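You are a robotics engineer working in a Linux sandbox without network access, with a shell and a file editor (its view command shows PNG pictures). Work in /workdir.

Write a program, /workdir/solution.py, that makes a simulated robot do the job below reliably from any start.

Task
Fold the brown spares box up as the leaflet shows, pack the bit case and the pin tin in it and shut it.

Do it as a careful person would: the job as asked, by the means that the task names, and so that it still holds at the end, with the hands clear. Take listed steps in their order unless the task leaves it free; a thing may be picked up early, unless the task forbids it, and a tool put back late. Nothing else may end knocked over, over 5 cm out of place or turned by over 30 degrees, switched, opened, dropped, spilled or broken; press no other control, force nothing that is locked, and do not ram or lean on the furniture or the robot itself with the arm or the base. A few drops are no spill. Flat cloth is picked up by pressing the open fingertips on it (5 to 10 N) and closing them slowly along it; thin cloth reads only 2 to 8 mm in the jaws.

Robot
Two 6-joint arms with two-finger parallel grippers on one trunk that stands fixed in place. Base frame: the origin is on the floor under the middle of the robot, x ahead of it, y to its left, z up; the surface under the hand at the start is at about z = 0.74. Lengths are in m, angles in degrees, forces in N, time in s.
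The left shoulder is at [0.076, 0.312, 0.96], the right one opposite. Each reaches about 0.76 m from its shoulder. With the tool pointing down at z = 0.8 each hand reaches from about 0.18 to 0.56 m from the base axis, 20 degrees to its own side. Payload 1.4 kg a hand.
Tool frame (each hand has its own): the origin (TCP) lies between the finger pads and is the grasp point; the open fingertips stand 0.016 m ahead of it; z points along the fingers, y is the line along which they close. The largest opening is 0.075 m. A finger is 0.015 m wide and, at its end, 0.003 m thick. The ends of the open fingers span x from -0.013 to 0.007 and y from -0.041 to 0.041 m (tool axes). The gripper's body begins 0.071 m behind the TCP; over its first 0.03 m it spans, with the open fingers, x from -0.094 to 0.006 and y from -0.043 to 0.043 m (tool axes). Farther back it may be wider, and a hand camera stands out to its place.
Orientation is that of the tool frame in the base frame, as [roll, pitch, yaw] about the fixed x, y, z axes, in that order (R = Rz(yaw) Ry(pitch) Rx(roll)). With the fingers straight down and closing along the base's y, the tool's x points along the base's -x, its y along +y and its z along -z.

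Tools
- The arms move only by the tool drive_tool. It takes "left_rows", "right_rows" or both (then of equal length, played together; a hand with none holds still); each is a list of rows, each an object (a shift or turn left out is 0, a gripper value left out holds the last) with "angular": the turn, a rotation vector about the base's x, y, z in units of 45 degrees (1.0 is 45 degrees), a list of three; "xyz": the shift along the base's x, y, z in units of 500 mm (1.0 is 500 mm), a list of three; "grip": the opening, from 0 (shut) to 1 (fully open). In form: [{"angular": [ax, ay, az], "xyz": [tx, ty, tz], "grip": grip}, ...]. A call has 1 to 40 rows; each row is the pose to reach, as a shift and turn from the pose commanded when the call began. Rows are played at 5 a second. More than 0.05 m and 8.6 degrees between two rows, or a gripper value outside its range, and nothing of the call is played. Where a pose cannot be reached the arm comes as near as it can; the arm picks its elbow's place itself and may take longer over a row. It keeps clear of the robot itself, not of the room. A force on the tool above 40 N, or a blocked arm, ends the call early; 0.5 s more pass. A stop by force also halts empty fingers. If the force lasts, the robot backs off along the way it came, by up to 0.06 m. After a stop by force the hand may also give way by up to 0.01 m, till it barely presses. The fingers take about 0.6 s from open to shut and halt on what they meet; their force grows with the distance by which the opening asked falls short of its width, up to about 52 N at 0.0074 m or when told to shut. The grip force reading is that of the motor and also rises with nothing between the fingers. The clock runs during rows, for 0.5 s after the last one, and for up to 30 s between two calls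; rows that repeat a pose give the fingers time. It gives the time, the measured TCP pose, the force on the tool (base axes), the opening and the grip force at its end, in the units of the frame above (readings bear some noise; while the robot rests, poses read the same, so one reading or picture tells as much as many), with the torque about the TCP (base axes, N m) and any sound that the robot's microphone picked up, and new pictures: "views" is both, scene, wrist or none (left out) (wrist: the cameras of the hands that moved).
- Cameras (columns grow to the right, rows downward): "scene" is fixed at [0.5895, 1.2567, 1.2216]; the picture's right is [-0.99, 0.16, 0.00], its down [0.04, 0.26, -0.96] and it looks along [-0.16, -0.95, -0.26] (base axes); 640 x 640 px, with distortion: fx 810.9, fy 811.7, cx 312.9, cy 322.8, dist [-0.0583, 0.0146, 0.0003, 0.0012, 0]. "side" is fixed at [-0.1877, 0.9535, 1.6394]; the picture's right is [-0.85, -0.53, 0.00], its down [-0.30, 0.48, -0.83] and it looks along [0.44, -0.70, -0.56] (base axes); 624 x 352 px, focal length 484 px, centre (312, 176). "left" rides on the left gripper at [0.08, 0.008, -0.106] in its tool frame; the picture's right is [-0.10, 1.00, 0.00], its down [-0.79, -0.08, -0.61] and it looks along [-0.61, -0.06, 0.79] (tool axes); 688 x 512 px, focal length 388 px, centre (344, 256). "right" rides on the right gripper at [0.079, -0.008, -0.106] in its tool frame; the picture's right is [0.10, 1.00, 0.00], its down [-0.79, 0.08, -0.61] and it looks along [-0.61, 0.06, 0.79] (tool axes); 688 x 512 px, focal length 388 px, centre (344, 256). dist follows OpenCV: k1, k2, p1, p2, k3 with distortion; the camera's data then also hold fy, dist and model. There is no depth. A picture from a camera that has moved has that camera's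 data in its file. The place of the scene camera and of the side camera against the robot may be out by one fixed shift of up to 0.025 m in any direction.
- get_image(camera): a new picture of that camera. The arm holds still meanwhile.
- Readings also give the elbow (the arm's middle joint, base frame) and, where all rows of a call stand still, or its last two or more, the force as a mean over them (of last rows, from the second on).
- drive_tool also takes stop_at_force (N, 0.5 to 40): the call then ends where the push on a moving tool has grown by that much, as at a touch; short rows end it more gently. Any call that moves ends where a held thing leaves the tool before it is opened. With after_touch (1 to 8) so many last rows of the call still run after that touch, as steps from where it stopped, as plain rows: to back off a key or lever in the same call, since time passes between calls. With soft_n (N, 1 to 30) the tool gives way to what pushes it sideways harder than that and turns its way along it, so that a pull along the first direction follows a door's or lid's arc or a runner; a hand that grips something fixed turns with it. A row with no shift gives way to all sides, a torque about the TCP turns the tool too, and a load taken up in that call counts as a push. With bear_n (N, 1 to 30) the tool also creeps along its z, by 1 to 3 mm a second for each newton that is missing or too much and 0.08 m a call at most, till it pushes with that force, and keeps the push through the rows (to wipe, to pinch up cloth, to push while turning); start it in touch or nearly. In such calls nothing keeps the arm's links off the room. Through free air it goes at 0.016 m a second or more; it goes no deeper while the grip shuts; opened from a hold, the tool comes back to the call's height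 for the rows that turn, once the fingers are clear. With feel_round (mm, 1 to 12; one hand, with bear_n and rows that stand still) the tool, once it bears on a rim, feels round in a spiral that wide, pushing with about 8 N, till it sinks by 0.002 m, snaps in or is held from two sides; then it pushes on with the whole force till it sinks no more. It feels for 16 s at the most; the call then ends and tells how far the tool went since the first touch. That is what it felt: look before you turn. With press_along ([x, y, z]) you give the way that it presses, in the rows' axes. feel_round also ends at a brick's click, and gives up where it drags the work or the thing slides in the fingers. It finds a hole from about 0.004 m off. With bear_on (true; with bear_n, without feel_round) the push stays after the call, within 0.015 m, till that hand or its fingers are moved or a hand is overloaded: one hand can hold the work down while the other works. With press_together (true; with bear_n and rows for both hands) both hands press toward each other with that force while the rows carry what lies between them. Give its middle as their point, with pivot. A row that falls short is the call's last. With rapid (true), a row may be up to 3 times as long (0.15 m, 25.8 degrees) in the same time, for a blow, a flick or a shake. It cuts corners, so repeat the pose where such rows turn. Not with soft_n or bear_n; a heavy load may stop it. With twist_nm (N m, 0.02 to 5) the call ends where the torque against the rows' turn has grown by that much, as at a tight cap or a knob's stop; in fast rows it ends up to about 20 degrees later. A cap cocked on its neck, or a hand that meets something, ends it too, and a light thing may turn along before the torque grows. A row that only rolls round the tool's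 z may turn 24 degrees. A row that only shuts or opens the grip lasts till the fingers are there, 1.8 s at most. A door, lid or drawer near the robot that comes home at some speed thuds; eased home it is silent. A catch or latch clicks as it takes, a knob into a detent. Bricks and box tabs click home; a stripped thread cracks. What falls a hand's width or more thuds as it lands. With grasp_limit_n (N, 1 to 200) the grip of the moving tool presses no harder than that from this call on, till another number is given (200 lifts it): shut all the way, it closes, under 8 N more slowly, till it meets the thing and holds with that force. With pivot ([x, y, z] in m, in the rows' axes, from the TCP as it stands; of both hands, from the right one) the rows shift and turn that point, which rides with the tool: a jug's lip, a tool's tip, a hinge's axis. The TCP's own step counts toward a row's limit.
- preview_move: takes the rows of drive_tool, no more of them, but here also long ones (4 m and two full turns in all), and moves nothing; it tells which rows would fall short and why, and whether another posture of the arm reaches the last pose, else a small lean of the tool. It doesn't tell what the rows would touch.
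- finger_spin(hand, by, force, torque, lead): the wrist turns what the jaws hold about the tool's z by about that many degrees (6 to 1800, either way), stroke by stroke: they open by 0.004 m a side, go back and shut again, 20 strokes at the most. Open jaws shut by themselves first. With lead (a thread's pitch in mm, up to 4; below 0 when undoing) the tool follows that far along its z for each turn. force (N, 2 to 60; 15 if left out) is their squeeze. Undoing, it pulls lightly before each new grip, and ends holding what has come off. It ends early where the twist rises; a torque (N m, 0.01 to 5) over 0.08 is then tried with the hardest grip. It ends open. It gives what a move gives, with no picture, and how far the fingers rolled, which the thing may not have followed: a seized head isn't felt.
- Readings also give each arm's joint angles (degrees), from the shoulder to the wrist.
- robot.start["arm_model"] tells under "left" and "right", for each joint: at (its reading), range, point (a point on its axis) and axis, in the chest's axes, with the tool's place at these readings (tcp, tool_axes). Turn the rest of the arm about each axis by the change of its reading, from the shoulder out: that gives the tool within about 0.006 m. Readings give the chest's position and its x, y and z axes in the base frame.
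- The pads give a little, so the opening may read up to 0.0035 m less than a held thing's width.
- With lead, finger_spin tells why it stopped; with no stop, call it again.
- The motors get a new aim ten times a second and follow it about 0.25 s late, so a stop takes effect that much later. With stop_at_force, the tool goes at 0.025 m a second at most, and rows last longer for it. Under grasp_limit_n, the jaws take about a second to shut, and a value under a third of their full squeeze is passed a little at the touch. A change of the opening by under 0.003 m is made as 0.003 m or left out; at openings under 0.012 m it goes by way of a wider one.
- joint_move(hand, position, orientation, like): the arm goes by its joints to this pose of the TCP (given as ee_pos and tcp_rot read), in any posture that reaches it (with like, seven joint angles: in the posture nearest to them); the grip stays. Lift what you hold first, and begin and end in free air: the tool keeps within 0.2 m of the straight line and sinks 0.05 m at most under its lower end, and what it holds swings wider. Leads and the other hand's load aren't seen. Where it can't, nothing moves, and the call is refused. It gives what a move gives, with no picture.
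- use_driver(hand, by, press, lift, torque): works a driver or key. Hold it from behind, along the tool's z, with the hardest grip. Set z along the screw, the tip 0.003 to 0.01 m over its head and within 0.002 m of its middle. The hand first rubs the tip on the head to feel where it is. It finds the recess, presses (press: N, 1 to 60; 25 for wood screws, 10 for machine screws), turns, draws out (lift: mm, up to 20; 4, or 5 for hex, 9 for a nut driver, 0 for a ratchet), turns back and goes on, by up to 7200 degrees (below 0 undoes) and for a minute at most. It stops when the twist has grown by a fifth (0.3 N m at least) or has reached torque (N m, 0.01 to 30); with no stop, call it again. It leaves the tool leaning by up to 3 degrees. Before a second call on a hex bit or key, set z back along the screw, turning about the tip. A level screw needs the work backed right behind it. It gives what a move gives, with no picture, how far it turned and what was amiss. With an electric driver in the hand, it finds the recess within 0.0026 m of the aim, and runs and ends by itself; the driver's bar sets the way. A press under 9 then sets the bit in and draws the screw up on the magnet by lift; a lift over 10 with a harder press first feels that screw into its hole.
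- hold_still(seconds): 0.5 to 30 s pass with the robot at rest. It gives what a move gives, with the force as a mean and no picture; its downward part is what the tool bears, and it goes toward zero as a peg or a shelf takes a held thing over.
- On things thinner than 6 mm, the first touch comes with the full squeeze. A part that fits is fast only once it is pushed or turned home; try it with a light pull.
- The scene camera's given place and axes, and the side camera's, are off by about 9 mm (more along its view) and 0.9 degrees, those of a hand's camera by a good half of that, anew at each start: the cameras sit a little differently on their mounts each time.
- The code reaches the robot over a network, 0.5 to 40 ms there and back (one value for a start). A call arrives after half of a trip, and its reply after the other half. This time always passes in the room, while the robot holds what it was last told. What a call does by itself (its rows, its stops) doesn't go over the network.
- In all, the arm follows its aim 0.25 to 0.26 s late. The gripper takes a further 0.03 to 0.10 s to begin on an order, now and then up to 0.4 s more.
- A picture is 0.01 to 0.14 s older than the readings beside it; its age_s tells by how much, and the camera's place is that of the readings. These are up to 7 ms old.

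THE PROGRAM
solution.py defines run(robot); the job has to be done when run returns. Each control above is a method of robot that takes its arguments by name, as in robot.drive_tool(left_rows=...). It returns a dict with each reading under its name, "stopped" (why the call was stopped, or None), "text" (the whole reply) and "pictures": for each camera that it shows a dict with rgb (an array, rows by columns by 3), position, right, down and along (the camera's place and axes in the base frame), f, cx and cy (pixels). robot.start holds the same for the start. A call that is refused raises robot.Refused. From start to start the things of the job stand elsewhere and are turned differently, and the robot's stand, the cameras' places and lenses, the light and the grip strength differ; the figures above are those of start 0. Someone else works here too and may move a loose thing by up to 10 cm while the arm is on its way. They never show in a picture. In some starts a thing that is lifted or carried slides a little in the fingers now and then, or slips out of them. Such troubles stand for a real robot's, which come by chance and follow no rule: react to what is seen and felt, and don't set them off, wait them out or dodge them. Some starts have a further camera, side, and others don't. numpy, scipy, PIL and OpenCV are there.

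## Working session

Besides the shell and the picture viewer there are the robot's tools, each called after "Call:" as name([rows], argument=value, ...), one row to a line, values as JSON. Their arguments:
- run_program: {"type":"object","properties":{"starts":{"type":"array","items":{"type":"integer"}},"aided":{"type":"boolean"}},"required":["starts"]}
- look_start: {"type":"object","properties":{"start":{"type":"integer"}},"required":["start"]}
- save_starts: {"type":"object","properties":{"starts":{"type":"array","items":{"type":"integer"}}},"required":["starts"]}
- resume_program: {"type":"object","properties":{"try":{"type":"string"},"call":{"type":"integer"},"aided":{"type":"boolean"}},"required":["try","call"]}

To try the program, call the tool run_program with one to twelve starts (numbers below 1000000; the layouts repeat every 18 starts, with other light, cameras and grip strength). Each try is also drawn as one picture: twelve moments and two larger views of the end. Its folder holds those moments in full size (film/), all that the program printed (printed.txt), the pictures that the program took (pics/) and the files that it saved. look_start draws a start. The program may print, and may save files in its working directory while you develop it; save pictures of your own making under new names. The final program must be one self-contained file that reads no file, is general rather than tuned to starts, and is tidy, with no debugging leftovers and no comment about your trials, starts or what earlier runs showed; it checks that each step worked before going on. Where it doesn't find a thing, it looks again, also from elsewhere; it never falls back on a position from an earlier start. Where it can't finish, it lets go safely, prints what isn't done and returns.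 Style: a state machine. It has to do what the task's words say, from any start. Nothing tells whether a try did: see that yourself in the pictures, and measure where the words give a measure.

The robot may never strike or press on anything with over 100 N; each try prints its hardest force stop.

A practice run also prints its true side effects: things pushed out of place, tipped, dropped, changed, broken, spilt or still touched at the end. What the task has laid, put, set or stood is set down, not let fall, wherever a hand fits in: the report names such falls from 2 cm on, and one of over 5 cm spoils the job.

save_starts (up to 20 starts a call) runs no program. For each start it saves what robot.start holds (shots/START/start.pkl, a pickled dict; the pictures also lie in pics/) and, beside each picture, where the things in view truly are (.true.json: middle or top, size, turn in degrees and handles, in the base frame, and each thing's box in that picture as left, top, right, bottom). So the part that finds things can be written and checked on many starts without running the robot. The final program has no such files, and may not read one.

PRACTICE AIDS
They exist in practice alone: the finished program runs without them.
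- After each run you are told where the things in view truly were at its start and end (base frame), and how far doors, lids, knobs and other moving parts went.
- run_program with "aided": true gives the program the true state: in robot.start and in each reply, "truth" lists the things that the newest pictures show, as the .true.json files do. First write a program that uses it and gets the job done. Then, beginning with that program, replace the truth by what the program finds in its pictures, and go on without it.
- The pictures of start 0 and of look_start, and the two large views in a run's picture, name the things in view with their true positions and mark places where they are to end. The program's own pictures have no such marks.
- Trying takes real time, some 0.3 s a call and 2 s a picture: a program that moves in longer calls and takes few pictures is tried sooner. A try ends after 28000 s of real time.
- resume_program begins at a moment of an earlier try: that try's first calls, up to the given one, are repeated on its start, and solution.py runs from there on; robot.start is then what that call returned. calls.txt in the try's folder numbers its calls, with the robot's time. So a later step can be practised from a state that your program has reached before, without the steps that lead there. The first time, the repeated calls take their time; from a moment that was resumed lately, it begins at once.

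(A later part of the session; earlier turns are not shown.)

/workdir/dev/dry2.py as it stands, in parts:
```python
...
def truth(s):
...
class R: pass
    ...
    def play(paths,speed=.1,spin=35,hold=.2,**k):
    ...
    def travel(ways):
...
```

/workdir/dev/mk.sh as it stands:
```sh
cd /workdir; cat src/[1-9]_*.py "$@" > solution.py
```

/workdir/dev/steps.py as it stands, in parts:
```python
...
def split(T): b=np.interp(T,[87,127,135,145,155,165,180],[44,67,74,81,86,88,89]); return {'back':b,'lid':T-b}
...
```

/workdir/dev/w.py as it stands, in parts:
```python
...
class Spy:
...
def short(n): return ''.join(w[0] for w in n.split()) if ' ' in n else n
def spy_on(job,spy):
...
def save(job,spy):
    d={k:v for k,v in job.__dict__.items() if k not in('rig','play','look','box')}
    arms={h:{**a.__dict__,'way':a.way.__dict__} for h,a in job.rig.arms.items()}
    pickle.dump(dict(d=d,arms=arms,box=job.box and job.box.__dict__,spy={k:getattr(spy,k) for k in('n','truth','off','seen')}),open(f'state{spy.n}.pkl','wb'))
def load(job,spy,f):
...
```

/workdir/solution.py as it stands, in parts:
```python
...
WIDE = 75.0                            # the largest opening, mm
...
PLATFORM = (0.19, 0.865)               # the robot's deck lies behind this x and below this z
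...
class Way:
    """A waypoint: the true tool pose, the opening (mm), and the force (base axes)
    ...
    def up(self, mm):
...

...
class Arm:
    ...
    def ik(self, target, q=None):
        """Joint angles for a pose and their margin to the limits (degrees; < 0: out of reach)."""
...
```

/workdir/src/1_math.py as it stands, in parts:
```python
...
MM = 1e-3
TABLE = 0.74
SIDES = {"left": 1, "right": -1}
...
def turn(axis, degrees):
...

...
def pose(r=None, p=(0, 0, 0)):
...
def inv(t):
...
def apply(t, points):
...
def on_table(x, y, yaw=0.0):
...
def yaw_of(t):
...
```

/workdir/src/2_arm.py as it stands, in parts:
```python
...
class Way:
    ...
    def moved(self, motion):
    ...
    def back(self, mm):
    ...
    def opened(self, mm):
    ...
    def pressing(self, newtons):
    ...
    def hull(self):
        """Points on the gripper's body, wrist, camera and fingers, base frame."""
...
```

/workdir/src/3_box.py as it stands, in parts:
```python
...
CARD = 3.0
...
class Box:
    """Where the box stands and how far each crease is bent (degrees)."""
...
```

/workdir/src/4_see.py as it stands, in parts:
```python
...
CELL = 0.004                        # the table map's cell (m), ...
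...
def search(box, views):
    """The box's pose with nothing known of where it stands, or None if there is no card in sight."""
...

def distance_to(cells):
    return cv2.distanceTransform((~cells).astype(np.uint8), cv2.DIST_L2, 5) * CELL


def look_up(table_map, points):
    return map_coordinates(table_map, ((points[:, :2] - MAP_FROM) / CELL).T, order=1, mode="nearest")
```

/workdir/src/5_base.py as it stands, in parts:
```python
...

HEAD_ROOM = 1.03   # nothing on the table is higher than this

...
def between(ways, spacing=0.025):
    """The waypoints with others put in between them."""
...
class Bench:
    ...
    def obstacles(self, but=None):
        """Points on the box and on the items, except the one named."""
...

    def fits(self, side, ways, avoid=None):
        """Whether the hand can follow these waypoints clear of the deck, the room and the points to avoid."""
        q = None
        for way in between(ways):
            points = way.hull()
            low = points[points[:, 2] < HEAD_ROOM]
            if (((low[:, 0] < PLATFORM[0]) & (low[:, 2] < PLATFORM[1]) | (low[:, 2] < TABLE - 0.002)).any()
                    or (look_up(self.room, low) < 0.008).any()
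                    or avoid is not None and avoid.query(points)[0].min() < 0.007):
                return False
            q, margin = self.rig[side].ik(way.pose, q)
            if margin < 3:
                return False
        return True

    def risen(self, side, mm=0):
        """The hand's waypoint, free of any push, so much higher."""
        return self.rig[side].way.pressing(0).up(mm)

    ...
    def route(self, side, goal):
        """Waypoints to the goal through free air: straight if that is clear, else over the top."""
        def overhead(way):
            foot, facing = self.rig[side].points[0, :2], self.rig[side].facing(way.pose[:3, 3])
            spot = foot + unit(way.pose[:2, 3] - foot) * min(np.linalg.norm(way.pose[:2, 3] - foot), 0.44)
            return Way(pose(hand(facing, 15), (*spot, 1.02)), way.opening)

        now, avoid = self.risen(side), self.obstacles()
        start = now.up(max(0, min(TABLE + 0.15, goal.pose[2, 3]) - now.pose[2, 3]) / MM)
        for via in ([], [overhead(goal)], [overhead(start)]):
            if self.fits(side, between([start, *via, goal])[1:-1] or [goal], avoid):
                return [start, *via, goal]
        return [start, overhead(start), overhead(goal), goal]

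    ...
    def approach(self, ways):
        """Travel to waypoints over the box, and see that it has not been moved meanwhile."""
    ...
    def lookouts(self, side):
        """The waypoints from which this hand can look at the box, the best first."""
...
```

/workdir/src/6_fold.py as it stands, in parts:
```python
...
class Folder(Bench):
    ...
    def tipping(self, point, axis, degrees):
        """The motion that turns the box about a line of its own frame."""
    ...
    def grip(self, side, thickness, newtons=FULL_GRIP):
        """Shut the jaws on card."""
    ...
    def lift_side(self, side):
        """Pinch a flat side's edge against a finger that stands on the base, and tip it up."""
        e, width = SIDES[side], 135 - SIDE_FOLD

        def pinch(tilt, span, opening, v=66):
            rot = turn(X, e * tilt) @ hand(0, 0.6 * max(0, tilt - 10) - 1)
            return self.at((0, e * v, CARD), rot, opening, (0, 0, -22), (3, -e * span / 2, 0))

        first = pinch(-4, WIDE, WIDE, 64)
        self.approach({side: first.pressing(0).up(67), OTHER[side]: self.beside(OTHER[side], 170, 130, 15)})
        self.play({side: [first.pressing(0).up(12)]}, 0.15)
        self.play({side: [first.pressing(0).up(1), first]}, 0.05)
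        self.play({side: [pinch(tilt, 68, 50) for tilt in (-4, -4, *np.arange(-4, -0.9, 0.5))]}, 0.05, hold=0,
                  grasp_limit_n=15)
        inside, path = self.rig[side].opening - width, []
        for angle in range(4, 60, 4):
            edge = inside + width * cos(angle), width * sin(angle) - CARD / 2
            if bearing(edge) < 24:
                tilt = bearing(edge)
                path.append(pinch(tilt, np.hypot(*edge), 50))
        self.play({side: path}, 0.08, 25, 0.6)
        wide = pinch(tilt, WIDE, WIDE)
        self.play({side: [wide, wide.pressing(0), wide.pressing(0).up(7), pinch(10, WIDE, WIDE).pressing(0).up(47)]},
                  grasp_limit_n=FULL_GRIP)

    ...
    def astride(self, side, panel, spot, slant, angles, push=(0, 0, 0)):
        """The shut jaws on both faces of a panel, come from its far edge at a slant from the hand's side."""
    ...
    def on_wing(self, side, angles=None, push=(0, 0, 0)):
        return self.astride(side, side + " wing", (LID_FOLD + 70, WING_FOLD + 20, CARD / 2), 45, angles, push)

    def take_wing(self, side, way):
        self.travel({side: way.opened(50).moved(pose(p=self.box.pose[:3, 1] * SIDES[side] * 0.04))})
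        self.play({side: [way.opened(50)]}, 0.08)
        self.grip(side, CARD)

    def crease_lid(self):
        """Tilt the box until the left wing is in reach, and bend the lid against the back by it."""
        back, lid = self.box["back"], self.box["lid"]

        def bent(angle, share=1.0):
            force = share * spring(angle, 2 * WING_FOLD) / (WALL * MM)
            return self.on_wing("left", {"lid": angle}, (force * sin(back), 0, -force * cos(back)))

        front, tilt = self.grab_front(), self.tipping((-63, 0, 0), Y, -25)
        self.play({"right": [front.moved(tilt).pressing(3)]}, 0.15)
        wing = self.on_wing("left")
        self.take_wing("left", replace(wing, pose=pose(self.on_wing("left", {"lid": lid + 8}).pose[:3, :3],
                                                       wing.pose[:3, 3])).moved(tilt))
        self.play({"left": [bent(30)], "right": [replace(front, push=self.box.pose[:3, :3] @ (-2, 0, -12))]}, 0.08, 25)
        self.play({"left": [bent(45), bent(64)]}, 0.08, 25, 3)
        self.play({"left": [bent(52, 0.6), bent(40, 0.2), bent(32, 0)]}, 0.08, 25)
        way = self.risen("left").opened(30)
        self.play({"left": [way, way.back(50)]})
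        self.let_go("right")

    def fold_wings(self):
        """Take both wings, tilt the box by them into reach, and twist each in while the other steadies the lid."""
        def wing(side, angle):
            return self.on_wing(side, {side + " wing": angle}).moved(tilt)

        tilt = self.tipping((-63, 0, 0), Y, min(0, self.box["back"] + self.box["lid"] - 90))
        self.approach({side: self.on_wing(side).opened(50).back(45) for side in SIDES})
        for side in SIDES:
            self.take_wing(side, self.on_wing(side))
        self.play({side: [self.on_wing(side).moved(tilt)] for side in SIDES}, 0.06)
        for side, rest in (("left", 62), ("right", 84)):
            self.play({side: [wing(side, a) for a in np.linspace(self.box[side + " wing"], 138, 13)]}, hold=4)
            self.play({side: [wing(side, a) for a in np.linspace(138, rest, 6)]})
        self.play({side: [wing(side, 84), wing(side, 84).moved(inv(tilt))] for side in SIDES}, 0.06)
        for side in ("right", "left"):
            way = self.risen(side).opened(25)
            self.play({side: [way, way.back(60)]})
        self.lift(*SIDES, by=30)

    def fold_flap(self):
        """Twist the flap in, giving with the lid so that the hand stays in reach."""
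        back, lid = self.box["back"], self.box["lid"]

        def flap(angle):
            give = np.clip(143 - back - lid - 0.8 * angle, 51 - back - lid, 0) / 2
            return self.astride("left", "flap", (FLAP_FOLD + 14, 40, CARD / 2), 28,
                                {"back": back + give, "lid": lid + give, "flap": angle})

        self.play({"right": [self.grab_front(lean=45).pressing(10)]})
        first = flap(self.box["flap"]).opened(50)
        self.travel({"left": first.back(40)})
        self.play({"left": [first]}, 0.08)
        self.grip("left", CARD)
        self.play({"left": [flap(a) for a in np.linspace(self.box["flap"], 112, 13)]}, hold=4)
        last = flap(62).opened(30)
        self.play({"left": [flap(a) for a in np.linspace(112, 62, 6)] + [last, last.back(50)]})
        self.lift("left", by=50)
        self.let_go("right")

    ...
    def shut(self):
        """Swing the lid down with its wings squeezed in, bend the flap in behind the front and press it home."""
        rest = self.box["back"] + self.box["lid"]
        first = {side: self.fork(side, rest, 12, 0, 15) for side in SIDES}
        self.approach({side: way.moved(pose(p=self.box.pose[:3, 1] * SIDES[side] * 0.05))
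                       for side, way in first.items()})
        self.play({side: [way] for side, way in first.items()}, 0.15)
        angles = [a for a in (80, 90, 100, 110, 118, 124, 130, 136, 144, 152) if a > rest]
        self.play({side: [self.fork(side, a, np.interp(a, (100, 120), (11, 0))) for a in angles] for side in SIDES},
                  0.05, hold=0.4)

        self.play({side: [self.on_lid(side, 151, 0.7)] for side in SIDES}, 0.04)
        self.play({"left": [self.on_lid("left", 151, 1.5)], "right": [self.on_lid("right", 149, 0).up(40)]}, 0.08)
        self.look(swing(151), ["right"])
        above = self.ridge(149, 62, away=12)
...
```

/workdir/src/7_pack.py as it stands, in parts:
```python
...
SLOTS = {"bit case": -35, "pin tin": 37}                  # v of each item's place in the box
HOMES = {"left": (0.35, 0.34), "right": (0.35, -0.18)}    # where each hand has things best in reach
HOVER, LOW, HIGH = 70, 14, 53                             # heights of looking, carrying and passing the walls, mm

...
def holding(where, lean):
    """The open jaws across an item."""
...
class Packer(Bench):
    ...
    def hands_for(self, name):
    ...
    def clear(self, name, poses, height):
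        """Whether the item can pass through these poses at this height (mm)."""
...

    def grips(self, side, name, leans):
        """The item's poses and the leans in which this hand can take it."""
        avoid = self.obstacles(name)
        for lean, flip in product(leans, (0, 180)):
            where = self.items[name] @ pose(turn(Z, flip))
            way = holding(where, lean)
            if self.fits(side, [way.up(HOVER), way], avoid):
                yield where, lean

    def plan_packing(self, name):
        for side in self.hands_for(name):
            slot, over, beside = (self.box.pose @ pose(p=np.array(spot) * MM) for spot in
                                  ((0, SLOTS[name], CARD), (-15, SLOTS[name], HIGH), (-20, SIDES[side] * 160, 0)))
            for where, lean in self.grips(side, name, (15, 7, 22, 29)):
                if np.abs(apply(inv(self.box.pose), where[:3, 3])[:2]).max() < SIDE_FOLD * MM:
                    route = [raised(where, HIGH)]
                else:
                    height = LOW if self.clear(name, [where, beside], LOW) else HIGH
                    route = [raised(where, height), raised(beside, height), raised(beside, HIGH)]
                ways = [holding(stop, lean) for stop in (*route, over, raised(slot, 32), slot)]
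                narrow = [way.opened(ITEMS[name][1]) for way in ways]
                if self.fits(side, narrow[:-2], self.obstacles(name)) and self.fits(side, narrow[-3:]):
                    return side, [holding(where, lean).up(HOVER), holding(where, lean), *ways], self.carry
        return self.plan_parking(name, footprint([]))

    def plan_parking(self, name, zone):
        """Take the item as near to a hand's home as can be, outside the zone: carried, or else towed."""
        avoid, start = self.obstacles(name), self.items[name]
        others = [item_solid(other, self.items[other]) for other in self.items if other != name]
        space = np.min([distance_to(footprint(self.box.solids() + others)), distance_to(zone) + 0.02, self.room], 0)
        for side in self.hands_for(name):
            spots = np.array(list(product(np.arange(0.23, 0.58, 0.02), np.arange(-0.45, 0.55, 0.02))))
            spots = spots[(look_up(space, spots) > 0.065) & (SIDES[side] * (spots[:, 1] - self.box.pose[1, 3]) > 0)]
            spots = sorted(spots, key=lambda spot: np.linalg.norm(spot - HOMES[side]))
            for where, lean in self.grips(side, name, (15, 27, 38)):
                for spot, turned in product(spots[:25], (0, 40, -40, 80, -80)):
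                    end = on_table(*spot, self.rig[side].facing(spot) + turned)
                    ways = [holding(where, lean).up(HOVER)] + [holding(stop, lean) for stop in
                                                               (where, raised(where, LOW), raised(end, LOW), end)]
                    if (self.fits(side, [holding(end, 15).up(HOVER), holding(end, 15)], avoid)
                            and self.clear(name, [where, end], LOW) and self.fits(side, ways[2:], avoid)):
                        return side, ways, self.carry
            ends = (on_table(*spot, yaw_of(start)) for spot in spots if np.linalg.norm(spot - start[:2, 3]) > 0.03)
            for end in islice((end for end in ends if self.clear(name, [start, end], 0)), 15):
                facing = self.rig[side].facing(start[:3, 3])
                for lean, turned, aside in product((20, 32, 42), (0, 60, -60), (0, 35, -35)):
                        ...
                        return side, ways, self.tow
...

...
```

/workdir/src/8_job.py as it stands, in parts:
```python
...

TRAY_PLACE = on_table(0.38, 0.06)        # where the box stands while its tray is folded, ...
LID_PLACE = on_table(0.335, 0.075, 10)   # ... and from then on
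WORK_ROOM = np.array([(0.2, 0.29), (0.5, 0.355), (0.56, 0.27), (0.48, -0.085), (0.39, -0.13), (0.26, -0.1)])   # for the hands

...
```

```bash
cd /workdir; python3 - <<'EOF'
s=open('src/6_fold.py').read()
s=s.replace('pinch(10, WIDE, WIDE).pressing(0).up(47)','pinch(0, WIDE, WIDE).pressing(0).up(57)')
a=s.index('    def take_wing(self'); b=s.index('    def crease_lid(self')
s=s[:a]+'''    def outside(self, side, way, mm):
        return way.moved(pose(p=self.box.pose[:3, 1] * SIDES[side] * mm * MM))

'''+s[b:]
s=s.replace('''        wing = self.on_wing("left")
        self.take_wing("left", replace(wing, pose=pose(self.on_wing("left", {"lid": lid + 8}).pose[:3, :3],
                                                       wing.pose[:3, 3])).moved(tilt))
''','''        rot = self.on_wing("left", {"lid": lid + 8}).pose[:3, :3]
        wing = Way(tilt @ pose(rot, self.on_wing("left").pose[:3, 3]), 50)
        self.travel({"left": self.outside("left", wing, 40)})
        self.play({"left": [wing]}, 0.08)
        self.grip("left", CARD)
''')
s=s.replace('''        self.approach({side: self.on_wing(side).opened(50).back(45) for side in SIDES})
        for side in SIDES:
            self.take_wing(side, self.on_wing(side))
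''','''        self.approach({side: self.outside(side, self.on_wing(side).opened(50), 30) for side in SIDES})
        self.play({side: [self.on_wing(side).opened(50)] for side in SIDES}, 0.08)
        for side in SIDES:
            self.grip(side, CARD)
''').replace('self.box["lid"] - 90))','self.box["lid"] - 92))')
s=s.replace('''        self.approach({side: way.moved(pose(p=self.box.pose[:3, 1] * SIDES[side] * 0.05))
                       for side, way in first.items()})
''','''        self.approach({side: self.outside(side, way, 40) for side, way in first.items()})
''')
open('src/6_fold.py','w').write(s)
s=open('src/7_pack.py').read()
s=s.replace('(-15, SLOTS[name], HIGH), (-20, SIDES[side] * 160, 0)','(-8, SLOTS[name], HIGH), (10, SIDES[side] * 155, 0)')
open('src/7_pack.py','w').write(s)
s=open('src/8_job.py').read()
s=s.replace('on_table(0.38, 0.06)','on_table(0.382, 0.075)').replace('on_table(0.335, 0.075, 10)','on_table(0.335, 0.085, 7)')
s=s.replace('(0.2, 0.29), (0.5, 0.355), (0.56, 0.27), (0.48, -0.085), (0.39, -0.13), (0.26, -0.1)','(0.2, 0.3), (0.5, 0.35), (0.56, 0.27), (0.48, -0.07), (0.39, -0.115), (0.26, -0.085)')
open('src/8_job.py','w').write(s)
EOF
python3 dev/dry2.py v 12; python3 dev/dry2.py q 0 11 14 15 | grep -v 'roll the\|crease the'
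```

```text
12  put the box in place  deck=9#3 vias 1 t15 cpu0.4
12  move the pin tin out of  carry left [350. 370.] 14 rm=10#4 vias 4 t37 cpu0.4
12  lift the left side   vias 0 t57 cpu0.2
12  fold the left side up   vias 0 t81 cpu0.2
12  lift the right side   vias 0 t101 cpu0.2
12  fold the right side up  easel=19#3 vias 0 t125 cpu0.2
12  fold the left ears in   vias 0 t176 cpu0.3
12  fold the right ears in  easel=27#8 vias 0 t226 cpu0.3
12  fold the front up  deck=8#2 lm=4#14 z=26#12 vias 0 t264 cpu0.3
12 !! roll the front over unti  air=29#6 deck=-6#7 gap=26#18 vias 0 t304 cpu0.2
12  put the box in place   vias 0 t315 cpu0.1
12  fold the back up  deck=27#8 vias 0 t347 cpu0.3
12 !! crease the lid  air=25#14 deck=-5#4 vias 0 t375 cpu0.2
12 !! fold the wings in  air=23#1 easel=4#1 gap=27#8 rm=3#1 vias 3 t424 cpu0.4
12 !! fold the flap in  air=5#5 lm=0#5 vias 0 t455 cpu0.2
12 !! pack the bit case carry right [ 350. -130.] -150 deck=14#3 easel=10#3 vias 0 t470 cpu0.3
12  pack the bit case carry right [339.3  50.3] -173 deck=27#3 easel=22#3 vias 0 t486 cpu0.3
12  pack the pin tin carry left [330.5 121.7] 7 deck=17#3 vias 4 t506 cpu0.4
12 !! shut the lid  air=7#1 deck=6#11 easel=6#1 gap=30#15 vias 0 t545 cpu0.3
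[[204.0, 217.0], [175.0, 224.0], [-101.0, 203.0], [-123.0, 79.0], [-101.0, -111.0], [-89.0, -145.0], [9.0, -174.0], [96.0, -130.0], [204.0, 182.0]]
0  move the pin tin out of  carry left [350. 370.] 14  vias 0 t14 cpu0.3
0 !! fold the flap in  air=5#5 lm=0#5 vias 0 t444 cpu0.2
0  pack the bit case tow right [ 350. -190.] deck=4#3 wall=-55#2 vias 0 t460 cpu0.3
0  pack the bit case carry right [339.3  50.3] 7 deck=27#3 rm=10#3 vias 0 t480 cpu0.3
0  pack the pin tin carry left [330.5 121.7] 7 deck=17#3 vias 0 t497 cpu0.3
11  move the pin tin out of  tow left [490. 430.] wall=-27#2 vias 0 t14 cpu0.6
11 !! fold the flap in  air=5#5 lm=0#5 vias 0 t470 cpu0.2
11  pack the bit case tow right [ 350. -190.] deck=7#3 wall=-1#2 vias 0 t485 cpu0.4
11  pack the bit case carry right [339.3  50.3] 7 deck=27#3 vias 0 t502 cpu0.3
11  pack the pin tin carry left [330.5 121.7] 7 deck=18#3 lm=3#2 vias 1 t523 cpu0.4
14  move the pin tin out of  carry left [350. 370.] 14 rm=10#1 vias 2 t31 cpu0.3
14 !! fold the flap in  air=5#5 lm=0#5 vias 0 t447 cpu0.2
14 !! pack the bit case tow right [ 350. -170.] deck=6#3 easel=11#2 vias 0 t460 cpu0.3
14  pack the bit case tow right [ 390. -170.] easel=23#3 vias 0 t472 cpu0.3
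14  pack the bit case tow right [ 350. -170.] easel=24#3 vias 0 t485 cpu0.3
14  pack the bit case tow right [ 390. -170.] easel=23#3 vias 0 t497 cpu0.3
STUCK pack the bit case
15 !! move the bit case out of tow right [ 570. -150.] easel=7#4 rm=3#4 wall=13#3 vias 4 t14 cpu0.6
15  move the pin tin out of  tow left [350. 370.] rm=10#4 vias 2 t43 cpu0.4
15 !! fold the wings in  air=23#1 easel=7#1 gap=27#8 rm=3#1 vias 3 t430 cpu0.4
15 !! fold the flap in  air=5#5 lm=0#5 vias 0 t461 cpu0.2
15  pack the bit case tow right [ 350. -130.] easel=24#3 wall=14#2 vias 0 t475 cpu0.4
15  pack the bit case tow right [ 310. -190.]  vias 0 t487 cpu0.4
15  pack the bit case tow right [ 330. -150.]  vias 0 t499 cpu0.4
15  pack the bit case carry right [339.3  50.3] -173  vias 0 t515 cpu0.3
15  pack the pin tin carry left [330.5 121.7] -173 deck=17#3 vias 0 t532 cpu0.3
```

```bash
cd /workdir; python3 - <<'EOF'
s=open('src/4_see.py').read()
s=s.replace('''def distance_to(cells):
    return cv2.distanceTransform((~cells).astype(np.uint8), cv2.DIST_L2, 5) * CELL
''','''def distance_to(cells):
    """Each cell's distance to the given ones (m); negative among them."""
    outside, inside = (cv2.distanceTransform(mask.astype(np.uint8), cv2.DIST_L2, 5) for mask in (~cells, cells))
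    return np.clip(outside - inside, -1e3, 1e3) * CELL
''')
open('src/4_see.py','w').write(s)
s=open('src/5_base.py').read()
a=s.index('    def fits(self'); b=s.index('    def risen(self')
s=s[:a]+'''    def leeway(self, points):
        """How far the points keep from the deck and from the ground plan of what stands in the room (m)."""
        x, _, z = points.T
        return min(np.maximum(x - PLATFORM[0], z - PLATFORM[1]).min() + 0.008, z.min() - TABLE + 0.01,
                   np.maximum(look_up(self.room, points), z - HEAD_ROOM).min())

    def fits(self, side, ways, avoid=None, leeway=0.008):
        """Whether the hand can follow these waypoints clear of the room and of the points to avoid."""
        q = None
        for way in between(ways):
            points = way.hull()
            if self.leeway(points) < leeway or avoid is not None and avoid.query(points)[0].min() < 0.007:
                return False
            q, margin = self.rig[side].ik(way.pose, q)
            if margin < 3:
                return False
        return True

'''+s[b:]
s=s.replace('''        for via in ([], [overhead(goal)], [overhead(start)]):
            if self.fits(side, between([start, *via, goal])[1:-1] or [goal], avoid):
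''','''        leeway = min(0.012, self.leeway(start.hull()), self.leeway(goal.hull())) - 0.004
        for via in ([], [overhead(goal)], [overhead(start)]):
            if self.fits(side, between([start, *via, goal])[1:-1], avoid, leeway):
''').replace('HEAD_ROOM = 1.03 ','HEAD_ROOM = 1.01 ')
open('src/5_base.py','w').write(s)
s=open('src/6_fold.py').read()
s=s.replace('"left": first.back(40)}','"left": self.outside("left", first, 65)}')
s=s.replace('self.outside(side, way, 40) for side, way in first.items()','self.outside(side, way, 25) for side, way in first.items()')
open('src/6_fold.py','w').write(s)
s=open('src/7_pack.py').read()
s=s.replace('(0.35, -0.18)','(0.35, -0.11)')
a=s.index('    def grips(self'); b=s.index('    def plan_packing(self')
s=s[:a]+'''    def grips(self, side, where, leans, avoid):
        """An item's poses, either way round, and the leans in which this hand can take it."""
        for lean, flip in product(leans, (0, 180)):
            way = holding(where @ pose(turn(Z, flip)), lean)
            if self.fits(side, [way, way.up(HOVER)], avoid):
                yield where @ pose(turn(Z, flip)), lean

'''+s[b:]
s=s.replace('''        for side in self.hands_for(name):
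            slot,''','''        avoid = self.obstacles(name)
        for side in self.hands_for(name):
            slot,''').replace('self.grips(side, name, (15, 7, 22, 29))','self.grips(side, self.items[name], PACKING_LEANS, avoid)').replace('narrow[:-2], self.obstacles(name))','narrow[:-2], avoid)')
s=s.replace('self.grips(side, name, (15, 27, 38))','self.grips(side, start, (15, 5, 27, 38), avoid)')
s=s.replace('''            for end in islice((end for end in ends if self.clear(name, [start, end], 0)), 15):
''','''            ends = islice((end for end in ends if self.clear(name, [start, end], 0)), 25)
            for end in sorted(ends, key=lambda end: not any(self.grips(side, end, PACKING_LEANS[:2], avoid))):
''')
s=s.replace('''HOVER, LOW''','''PACKING_LEANS = (15, 7, 22, 29)                           # those that keep the hand off lid and front
HOVER, LOW''')
open('src/7_pack.py','w').write(s)
EOF
python3 dev/dry2.py q 12 14 15 2 3 4 5 6 7 8 9 10 13 16 17| grep -v 'roll the\|crease the' | sed 's/deck=[1-9][0-9]#[0-9]*//; s/vias 0//; s/ t[0-9]* / /'
```

```text
12  move the pin tin out of  carry left [350. 370.] 14 rm=10#4 vias 4 cpu0.4
12 !! fold the wings in  air=10#1 easel=4#1 gap=27#8 rm=10#8 vias 1 cpu0.4
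12 !! pack the bit case carry right [ 350. -110.] -147  easel=10#3  cpu0.3
12  pack the bit case carry right [339.3  50.3] -173   cpu0.3
12  pack the pin tin carry left [330.5 121.7] 7  vias 4 cpu0.4
14  move the pin tin out of  carry left [350. 370.] 14 rm=10#1 vias 2 cpu0.3
14 !! pack the bit case tow right [ 350. -110.] deck=6#3 easel=11#2  cpu0.9
14  pack the bit case carry right [339.3  50.3] -173   cpu0.3
14  pack the pin tin carry left [330.5 121.7] 7   cpu0.3
15 !! move the bit case out of tow right [ 570. -150.] easel=7#4 rm=3#4 wall=13#3 vias 4 cpu1.9
15  move the pin tin out of  tow left [350. 370.]   cpu0.8
15 !! fold the wings in  air=10#1 easel=7#1 gap=27#8 rm=10#8 vias 1 cpu0.4
15  pack the bit case tow right [ 350. -110.] easel=24#3 wall=14#2  cpu0.9
15  pack the bit case carry right [339.3  50.3] -173   cpu0.3
15  pack the pin tin carry left [330.5 121.7] -173   cpu0.3
2  move the pin tin out of  carry left [350. 370.] 14   cpu0.2
2  pack the bit case carry right [339.3  50.3] 7   cpu0.3
2  pack the pin tin carry left [330.5 121.7] 7   cpu0.3
3  move the pin tin out of  carry left [350. 370.] 14 lm=6#2 vias 1 cpu0.3
3  pack the bit case carry right [339.3  50.3] -173   cpu0.3
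3  pack the pin tin carry left [330.5 121.7] 7   cpu0.3
4  move the bit case out of tow right [ 350. -290.] deck=9#3 rm=3#2 wall=-13#2 vias 1 cpu0.9
4  move the pin tin out of  carry left [350. 370.] 14   cpu0.3
4  pack the bit case carry right [339.3  50.3] -173   cpu0.3
4  pack the pin tin carry left [330.5 121.7] 7   cpu0.3
5  move the pin tin out of  carry left [350. 370.] 14 lm=10#2  cpu0.3
5  pack the bit case carry right [339.3  50.3] -173   cpu0.3
5  pack the pin tin carry left [330.5 121.7] 7   cpu0.3
6  move the pin tin out of  carry left [350. 370.] 14   cpu0.2
6  pack the bit case tow right [ 350. -110.] deck=9#3 wall=-35#2  cpu0.8
6  pack the bit case carry right [339.3  50.3] 7   cpu0.3
6  pack the pin tin carry left [330.5 121.7] 7   cpu0.3
7  move the pin tin out of  carry left [350. 370.] 14   cpu0.3
7  pack the bit case tow right [ 350. -110.]   cpu0.8
7  pack the bit case carry right [339.3  50.3] 7   cpu0.3
7  pack the pin tin carry left [330.5 121.7] 7   cpu0.3
8  move the bit case out of tow right [ 390. -310.]   cpu0.7
8  move the pin tin out of  carry left [350. 370.] -166 deck=6#3  cpu0.3
8  pack the bit case carry right [339.3  50.3] -173   cpu0.3
8  pack the pin tin carry left [330.5 121.7] -173   cpu0.3
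9  move the pin tin out of  carry left [350. 370.] -166   cpu0.2
9  pack the bit case carry right [339.3  50.3] 7   cpu0.3
9  pack the pin tin carry left [330.5 121.7] -173   cpu0.3
10  move the pin tin out of  carry left [350. 370.] 14 lm=5#3  cpu0.3
10  pack the bit case carry right [339.3  50.3] 7   cpu0.3
10  pack the pin tin carry left [330.5 121.7] 7   cpu0.3
13  move the pin tin out of  carry left [350. 370.] 14   cpu0.3
13  pack the bit case carry right [339.3  50.3] -173   cpu0.3
13  pack the pin tin carry left [330.5 121.7] 7   cpu0.3
16  move the pin tin out of  carry left [350. 370.] 14   cpu0.3
16  pack the bit case tow right [ 350. -110.] deck=7#3 wall=-37#2  cpu0.9
16  pack the bit case carry right [339.3  50.3] -173   cpu0.3
16  pack the pin tin carry left [330.5 121.7] 7   cpu0.3
17  move the pin tin out of  carry left [350. 370.] -166   cpu0.2
17  pack the bit case tow right [ 350. -110.] wall=24#2  cpu0.8
17  pack the bit case carry right [339.3  50.3] 7   cpu0.3
17  pack the pin tin carry left [330.5 121.7] -173   cpu0.3
```

```bash
cd /workdir; sed -i 's/(\*spot, 1.02)/(*spot, 1.04)/' src/5_base.py; cat > /tmp/a.py <<'EOF'
exec(open('/workdir/dev/dry2.py').read().split("if __name__")[0])
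r=R(); r.start=pickle.load(open('/workdir/shots/12/start.pkl','rb')); J=Job(r); J.room=J.room*0+1
for s in (12,15):
  e=truth(s)['box leaflet']; E=on_table(*e['centre'][:2],e['yaw']+90); print(e['centre'],e['yaw'],e['size'])
  easel=cKDTree(apply(E,np.array([(-.1+.58*z+d,y,z) for z in np.arange(0,.27,.01) for y in np.arange(-.21,.211,.01) for d in (0,.03,.06)])))
  def m(h,w):
    p=w.hull(); d=easel.query(p)[0]; return 'm%.0f e%.0f'%(J.rig[h].ik(w.pose)[1],d.min()*1e3)+(' %s'%(p[d.argmin()]*1e3).round() if d.min()<.02 else '')+' |'
  for P in ((.335,.085,7),(.335,.11,7),(.32,.11,7)):
    J.box=Box(on_table(*P)).bent({'back':44,'lid':31}); M=J.tipping((-63,0,0),Y,-17)
    for slant in (45,37):
      W=lambda h,a=0:J.astride(h,h+' wing',(174.5,107,1.5),slant,{h+' wing':a})
      print(P,slant,m('right',J.outside('right',W('right').opened(50),30)),m('right',W('right')),m('right',W('right',138).moved(M)),m('left',W('left',138).moved(M)),m('right',next(J.lookouts('right'))))
EOF
python3 /tmp/a.py
```

```text
[0.427, -0.424, 0.873] -83.0 [0.42, 0.193, 0.265]
(0.335, 0.085, 7) 45 m20 e4 [ 498. -212.  982.] | m23 e23 | m10 e209 | m21 e252 | m30 e136 |
(0.335, 0.085, 7) 37 m14 e15 [ 522. -194.  994.] | m14 e39 | m13 e194 | m27 e259 | m30 e136 |
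(0.335, 0.11, 7) 45 m22 e17 [ 498. -187.  982.] | m24 e46 | m1 e233 | m26 e276 | m29 e151 |
(0.335, 0.11, 7) 37 m13 e35 | m13 e63 | m5 e218 | m32 e282 | m29 e151 |
(0.32, 0.11, 7) 45 m26 e17 [ 504. -191.  970.] | m29 e44 | m2 e238 | m24 e281 | m30 e161 |
(0.32, 0.11, 7) 37 m19 e34 | m19 e63 | m6 e222 | m30 e287 | m30 e161 |
[0.431, -0.417, 0.873] -104.0 [0.42, 0.193, 0.265]
(0.335, 0.085, 7) 45 m20 e7 [ 519. -216.  970.] | m23 e35 | m10 e227 | m21 e269 | m30 e194 |
(0.335, 0.085, 7) 37 m14 e17 [ 480. -196.  892.] | m14 e44 | m13 e227 | m27 e279 | m30 e194 |
(0.335, 0.11, 7) 45 m22 e31 | m24 e60 | m1 e251 | m26 e290 | m29 e207 |
(0.335, 0.11, 7) 37 m13 e40 | m13 e69 | m5 e251 | m32 e301 | m29 e207 |
(0.32, 0.11, 7) 45 m26 e30 | m29 e59 | m2 e254 | m24 e296 | m30 e218 |
(0.32, 0.11, 7) 37 m19 e39 | m19 e68 | m6 e253 | m30 e307 | m30 e218 |
```

```bash
cd /workdir; sed -i 's/CARD \/ 2), 45, angles, push)/CARD \/ 2), 38, angles, push)/; s/self.on_wing(side).opened(50), 30)/self.on_wing(side).opened(50), 28)/' src/6_fold.py
cat > dev/t2.py <<'EOF'
_print=print; LOG=open('log.txt','w',buffering=1)
def print(*a,**k): _print(*a,file=LOG,**k)
class Stop(Exception): pass
_refine=refine
def refine(*a,**k):
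    r=_refine(*a,**k)
    if 'free' not in k: print('   refine',r[1],round(r[2],2))
    return r
_ls=least_squares
def least_squares(*a,**k):
    r=_ls(*a,**k); n=len(r.fun)-27; print('cal rms',r.fun[:n].std().round(2),n//6,np.degrees(r.x[9:15]),np.degrees(r.x[21:])); return r
def run(robot):
    spy=Spy(robot); job=Job(spy); spy_on(job,spy); t0=time.time()
    if RESUME: load(job,spy,RESUME)
    def states():
        if job.calibrated and spy.off is None and 'B' in spy.truth: spy.off=job.box.pose@inv(spy.pose()); print('off',(job.box.pose-inv(spy.off)@job.box.pose)[:2,3]*1000,round(yaw_of(spy.off),1))
        if job.calibrated: save(job,spy)
        for st in Job.states(job):
            if not st.done:
                print(f'== #{spy.n} t={spy.t:.0f} real={time.time()-t0:.0f}',*[f'{short(n)} {w[:2,3]*1000}'+(f' err{(inv(spy.pose(n))@w)[:2,3]*1000} {(yaw_of(inv(spy.pose(n))@w)+90)%180-90:.0f}' if n in spy.truth else '') for n,w in job.items.items()])
                if STOP and re.search(STOP,st.name): raise Stop()
            yield st
    job.states=states
    def attempt(action,*a):
        ok=Job.attempt(job,action,*a); spy.troubles=getattr(spy,'troubles',0)+(not ok) if 'troubles' in spy.__dict__ else int(not ok)
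        if spy.troubles>=MAXT: raise Stop()
        return ok
    job.attempt=attempt
    try: job.run()
    except Stop: pass
    _print('calls',spy.n,'real',round(time.time()-t0),'troubles',spy.__dict__.get('troubles'),open('log.txt').read().split('\n')[-2][:200])
EOF
sed -i "s/if k not in('rig','play','look','box')/if k not in('rig','play','look','box','states','attempt')/" dev/w.py
cat > dev/go.sh <<'EOF'
# usage: go.sh STOP MAXT [run state-call]
cd /workdir; R=None; [ -n "$3" ] && R="'$(ls -d /workdir/runs/$3*|tail -1)/state$4.pkl'"
echo "VERBOSE=${V:-True}; STOP='$1'; MAXT=$2; RESUME=$R" > dev/cfg.py; sh dev/mk.sh dev/w.py dev/cfg.py dev/t2.py $X
EOF
sh dev/go.sh 'fold the front' 2; python3 -c "import solution"; rm -f log.txt
```

```text
(no output)
```

Call:
run_program(starts=[12], aided=true)

```text
start 12: the program ran to its end; ended at 294 s after 179 calls; force stops 0; side effects: none; picture: runs/062_start12/film.png
truly, at the start (base frame, m): brown spares box middle [0.295, 0.058, 0.741], turned -96.0 degrees; bit case middle [0.466, -0.145, 0.749], turned 157.0 degrees; brown spares box inside top [0.297, 0.058, 0.743], turned -96.0 degrees; pin tin middle [0.35, 0.321, 0.749], turned 86.0 degrees; box leaflet middle [0.427, -0.424, 0.873], turned -83.0 degrees; brown spares box left side middle [0.307, 0.17, 0.741], turned to 0.0 degrees (shut 90.0, open 0.0); brown spares box left back ear middle [0.389, 0.162, 0.741], turned to 0.0 degrees (shut 90.0, open 0.0); brown spares box left front ear middle [0.222, 0.179, 0.741], turned to -0.0 degrees (shut 90.0, open 0.0); brown spares box left lid wing middle [0.469, 0.143, 0.741], turned to 0.0 degrees (shut 90.0, open 0.0); brown spares box back wall middle [0.378, 0.049, 0.741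], turned to -0.0 degrees (shut 90.0, open 0.0); brown spares box front wall middle [0.212, 0.066, 0.741], turned to -0.0 degrees (shut 90.0, open 0.0); brown spares box lid middle [0.456, 0.041, 0.741], turned to -0.0 degrees (shut 90.0, open 0.0); brown spares box wall top middle [0.188, 0.069, 0.741], turned to -0.0 degrees (shut 90.0, open 0.0); brown spares box inner wall middle [0.163, 0.072, 0.741], turned to 0.0 degrees (shut 90.0, open 0.0); brown spares box lid flap middle [0.529, 0.034, 0.741], turned to 0.0 degrees (shut 90.0, open 0.0); brown spares box right side middle [0.284, -0.055, 0.741], turned to 0.0 degrees (shut 90.0, open 0.0)
truly, at the end (base frame, m): brown spares box middle [0.379, 0.083, 0.741], turned -92.0 degrees; bit case middle [0.466, -0.145, 0.749], turned 157.0 degrees; brown spares box inside top [0.381, 0.083, 0.743], turned -92.0 degrees; pin tin middle [0.342, 0.377, 0.749], turned 15.0 degrees; box leaflet middle [0.427, -0.424, 0.873], turned -83.0 degrees; brown spares box left front ear middle [0.298, 0.199, 0.742], turned to -0.0 degrees (shut 90.0, open 0.0); brown spares box left side middle [0.383, 0.196, 0.742], turned to 0.2 degrees (shut 90.0, open 0.0); brown spares box inner wall middle [0.247, 0.088, 0.742], turned to -0.0 degrees (shut 90.0, open 0.0); brown spares box wall top middle [0.271, 0.087, 0.742], turned to -0.0 degrees (shut 90.0, open 0.0); brown spares box front wall middle [0.296, 0.086, 0.742], turned to 0.1 degrees (shut 90.0, open 0.0); brown spares box left back ear middle [0.466, 0.192, 0.742], turned to 0.2 degrees (shut 90.0, open 0.0); brown spares box right front ear middle [0.289, -0.027, 0.742], turned to -0.0 degrees (shut 90.0, open 0.0); brown spares box right side middle [0.375, -0.03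, 0.742], turned to 0.1 degrees (shut 90.0, open 0.0); brown spares box back wall middle [0.462, 0.08, 0.741], turned to 0.0 degrees (shut 90.0, open 0.0); brown spares box right back ear middle [0.457, -0.033, 0.742], turned to 0.1 degrees (shut 90.0, open 0.0); brown spares box left lid wing middle [0.547, 0.179, 0.742], turned to 0.0 degrees (shut 90.0, open 0.0)
truly, parts that move: brown spares box left side turns from 90 (shut) to 0 (open) degrees: 0 at the start, 0 to 0.2 on the way, 0.2 at the end; brown spares box left back ear turns from 90 (shut) to 0 (open) degrees: 0 at the start, 0 to 0.2 on the way, 0.2 at the end; brown spares box left front ear turns from 90 (shut) to 0 (open) degrees: -0 at the start, -0 to -0 on the way, -0 at the end; brown spares box left lid wing turns from 90 (shut) to 0 (open) degrees: 0 at the start, 0 to 0 on the way, 0 at the end; brown spares box back wall turns from 90 (shut) to 0 (open) degrees: -0 at the start, -0 to 0.1 on the way, 0 at the end; brown spares box front wall turns from 90 (shut) to 0 (open) degrees: -0 at the start, -0 to 0.2 on the way, 0.1 at the end; brown spares box lid turns from 90 (shut) to 0 (open) degrees: -0 at the start, -0.1 to -0 on the way, 0 at the end; brown spares box wall top turns from 90 (shut) to 0 (open) degrees: -0 at the start, -0 to -0 on the way, -0 at the end
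calls 179 real 356 troubles 0 == #179 t=294 real=356 bc [ 458.7 -152.8] err[-0.1 -3. ] -0 pt [346.4 370.8] err[-1.7  1.4] 0
```

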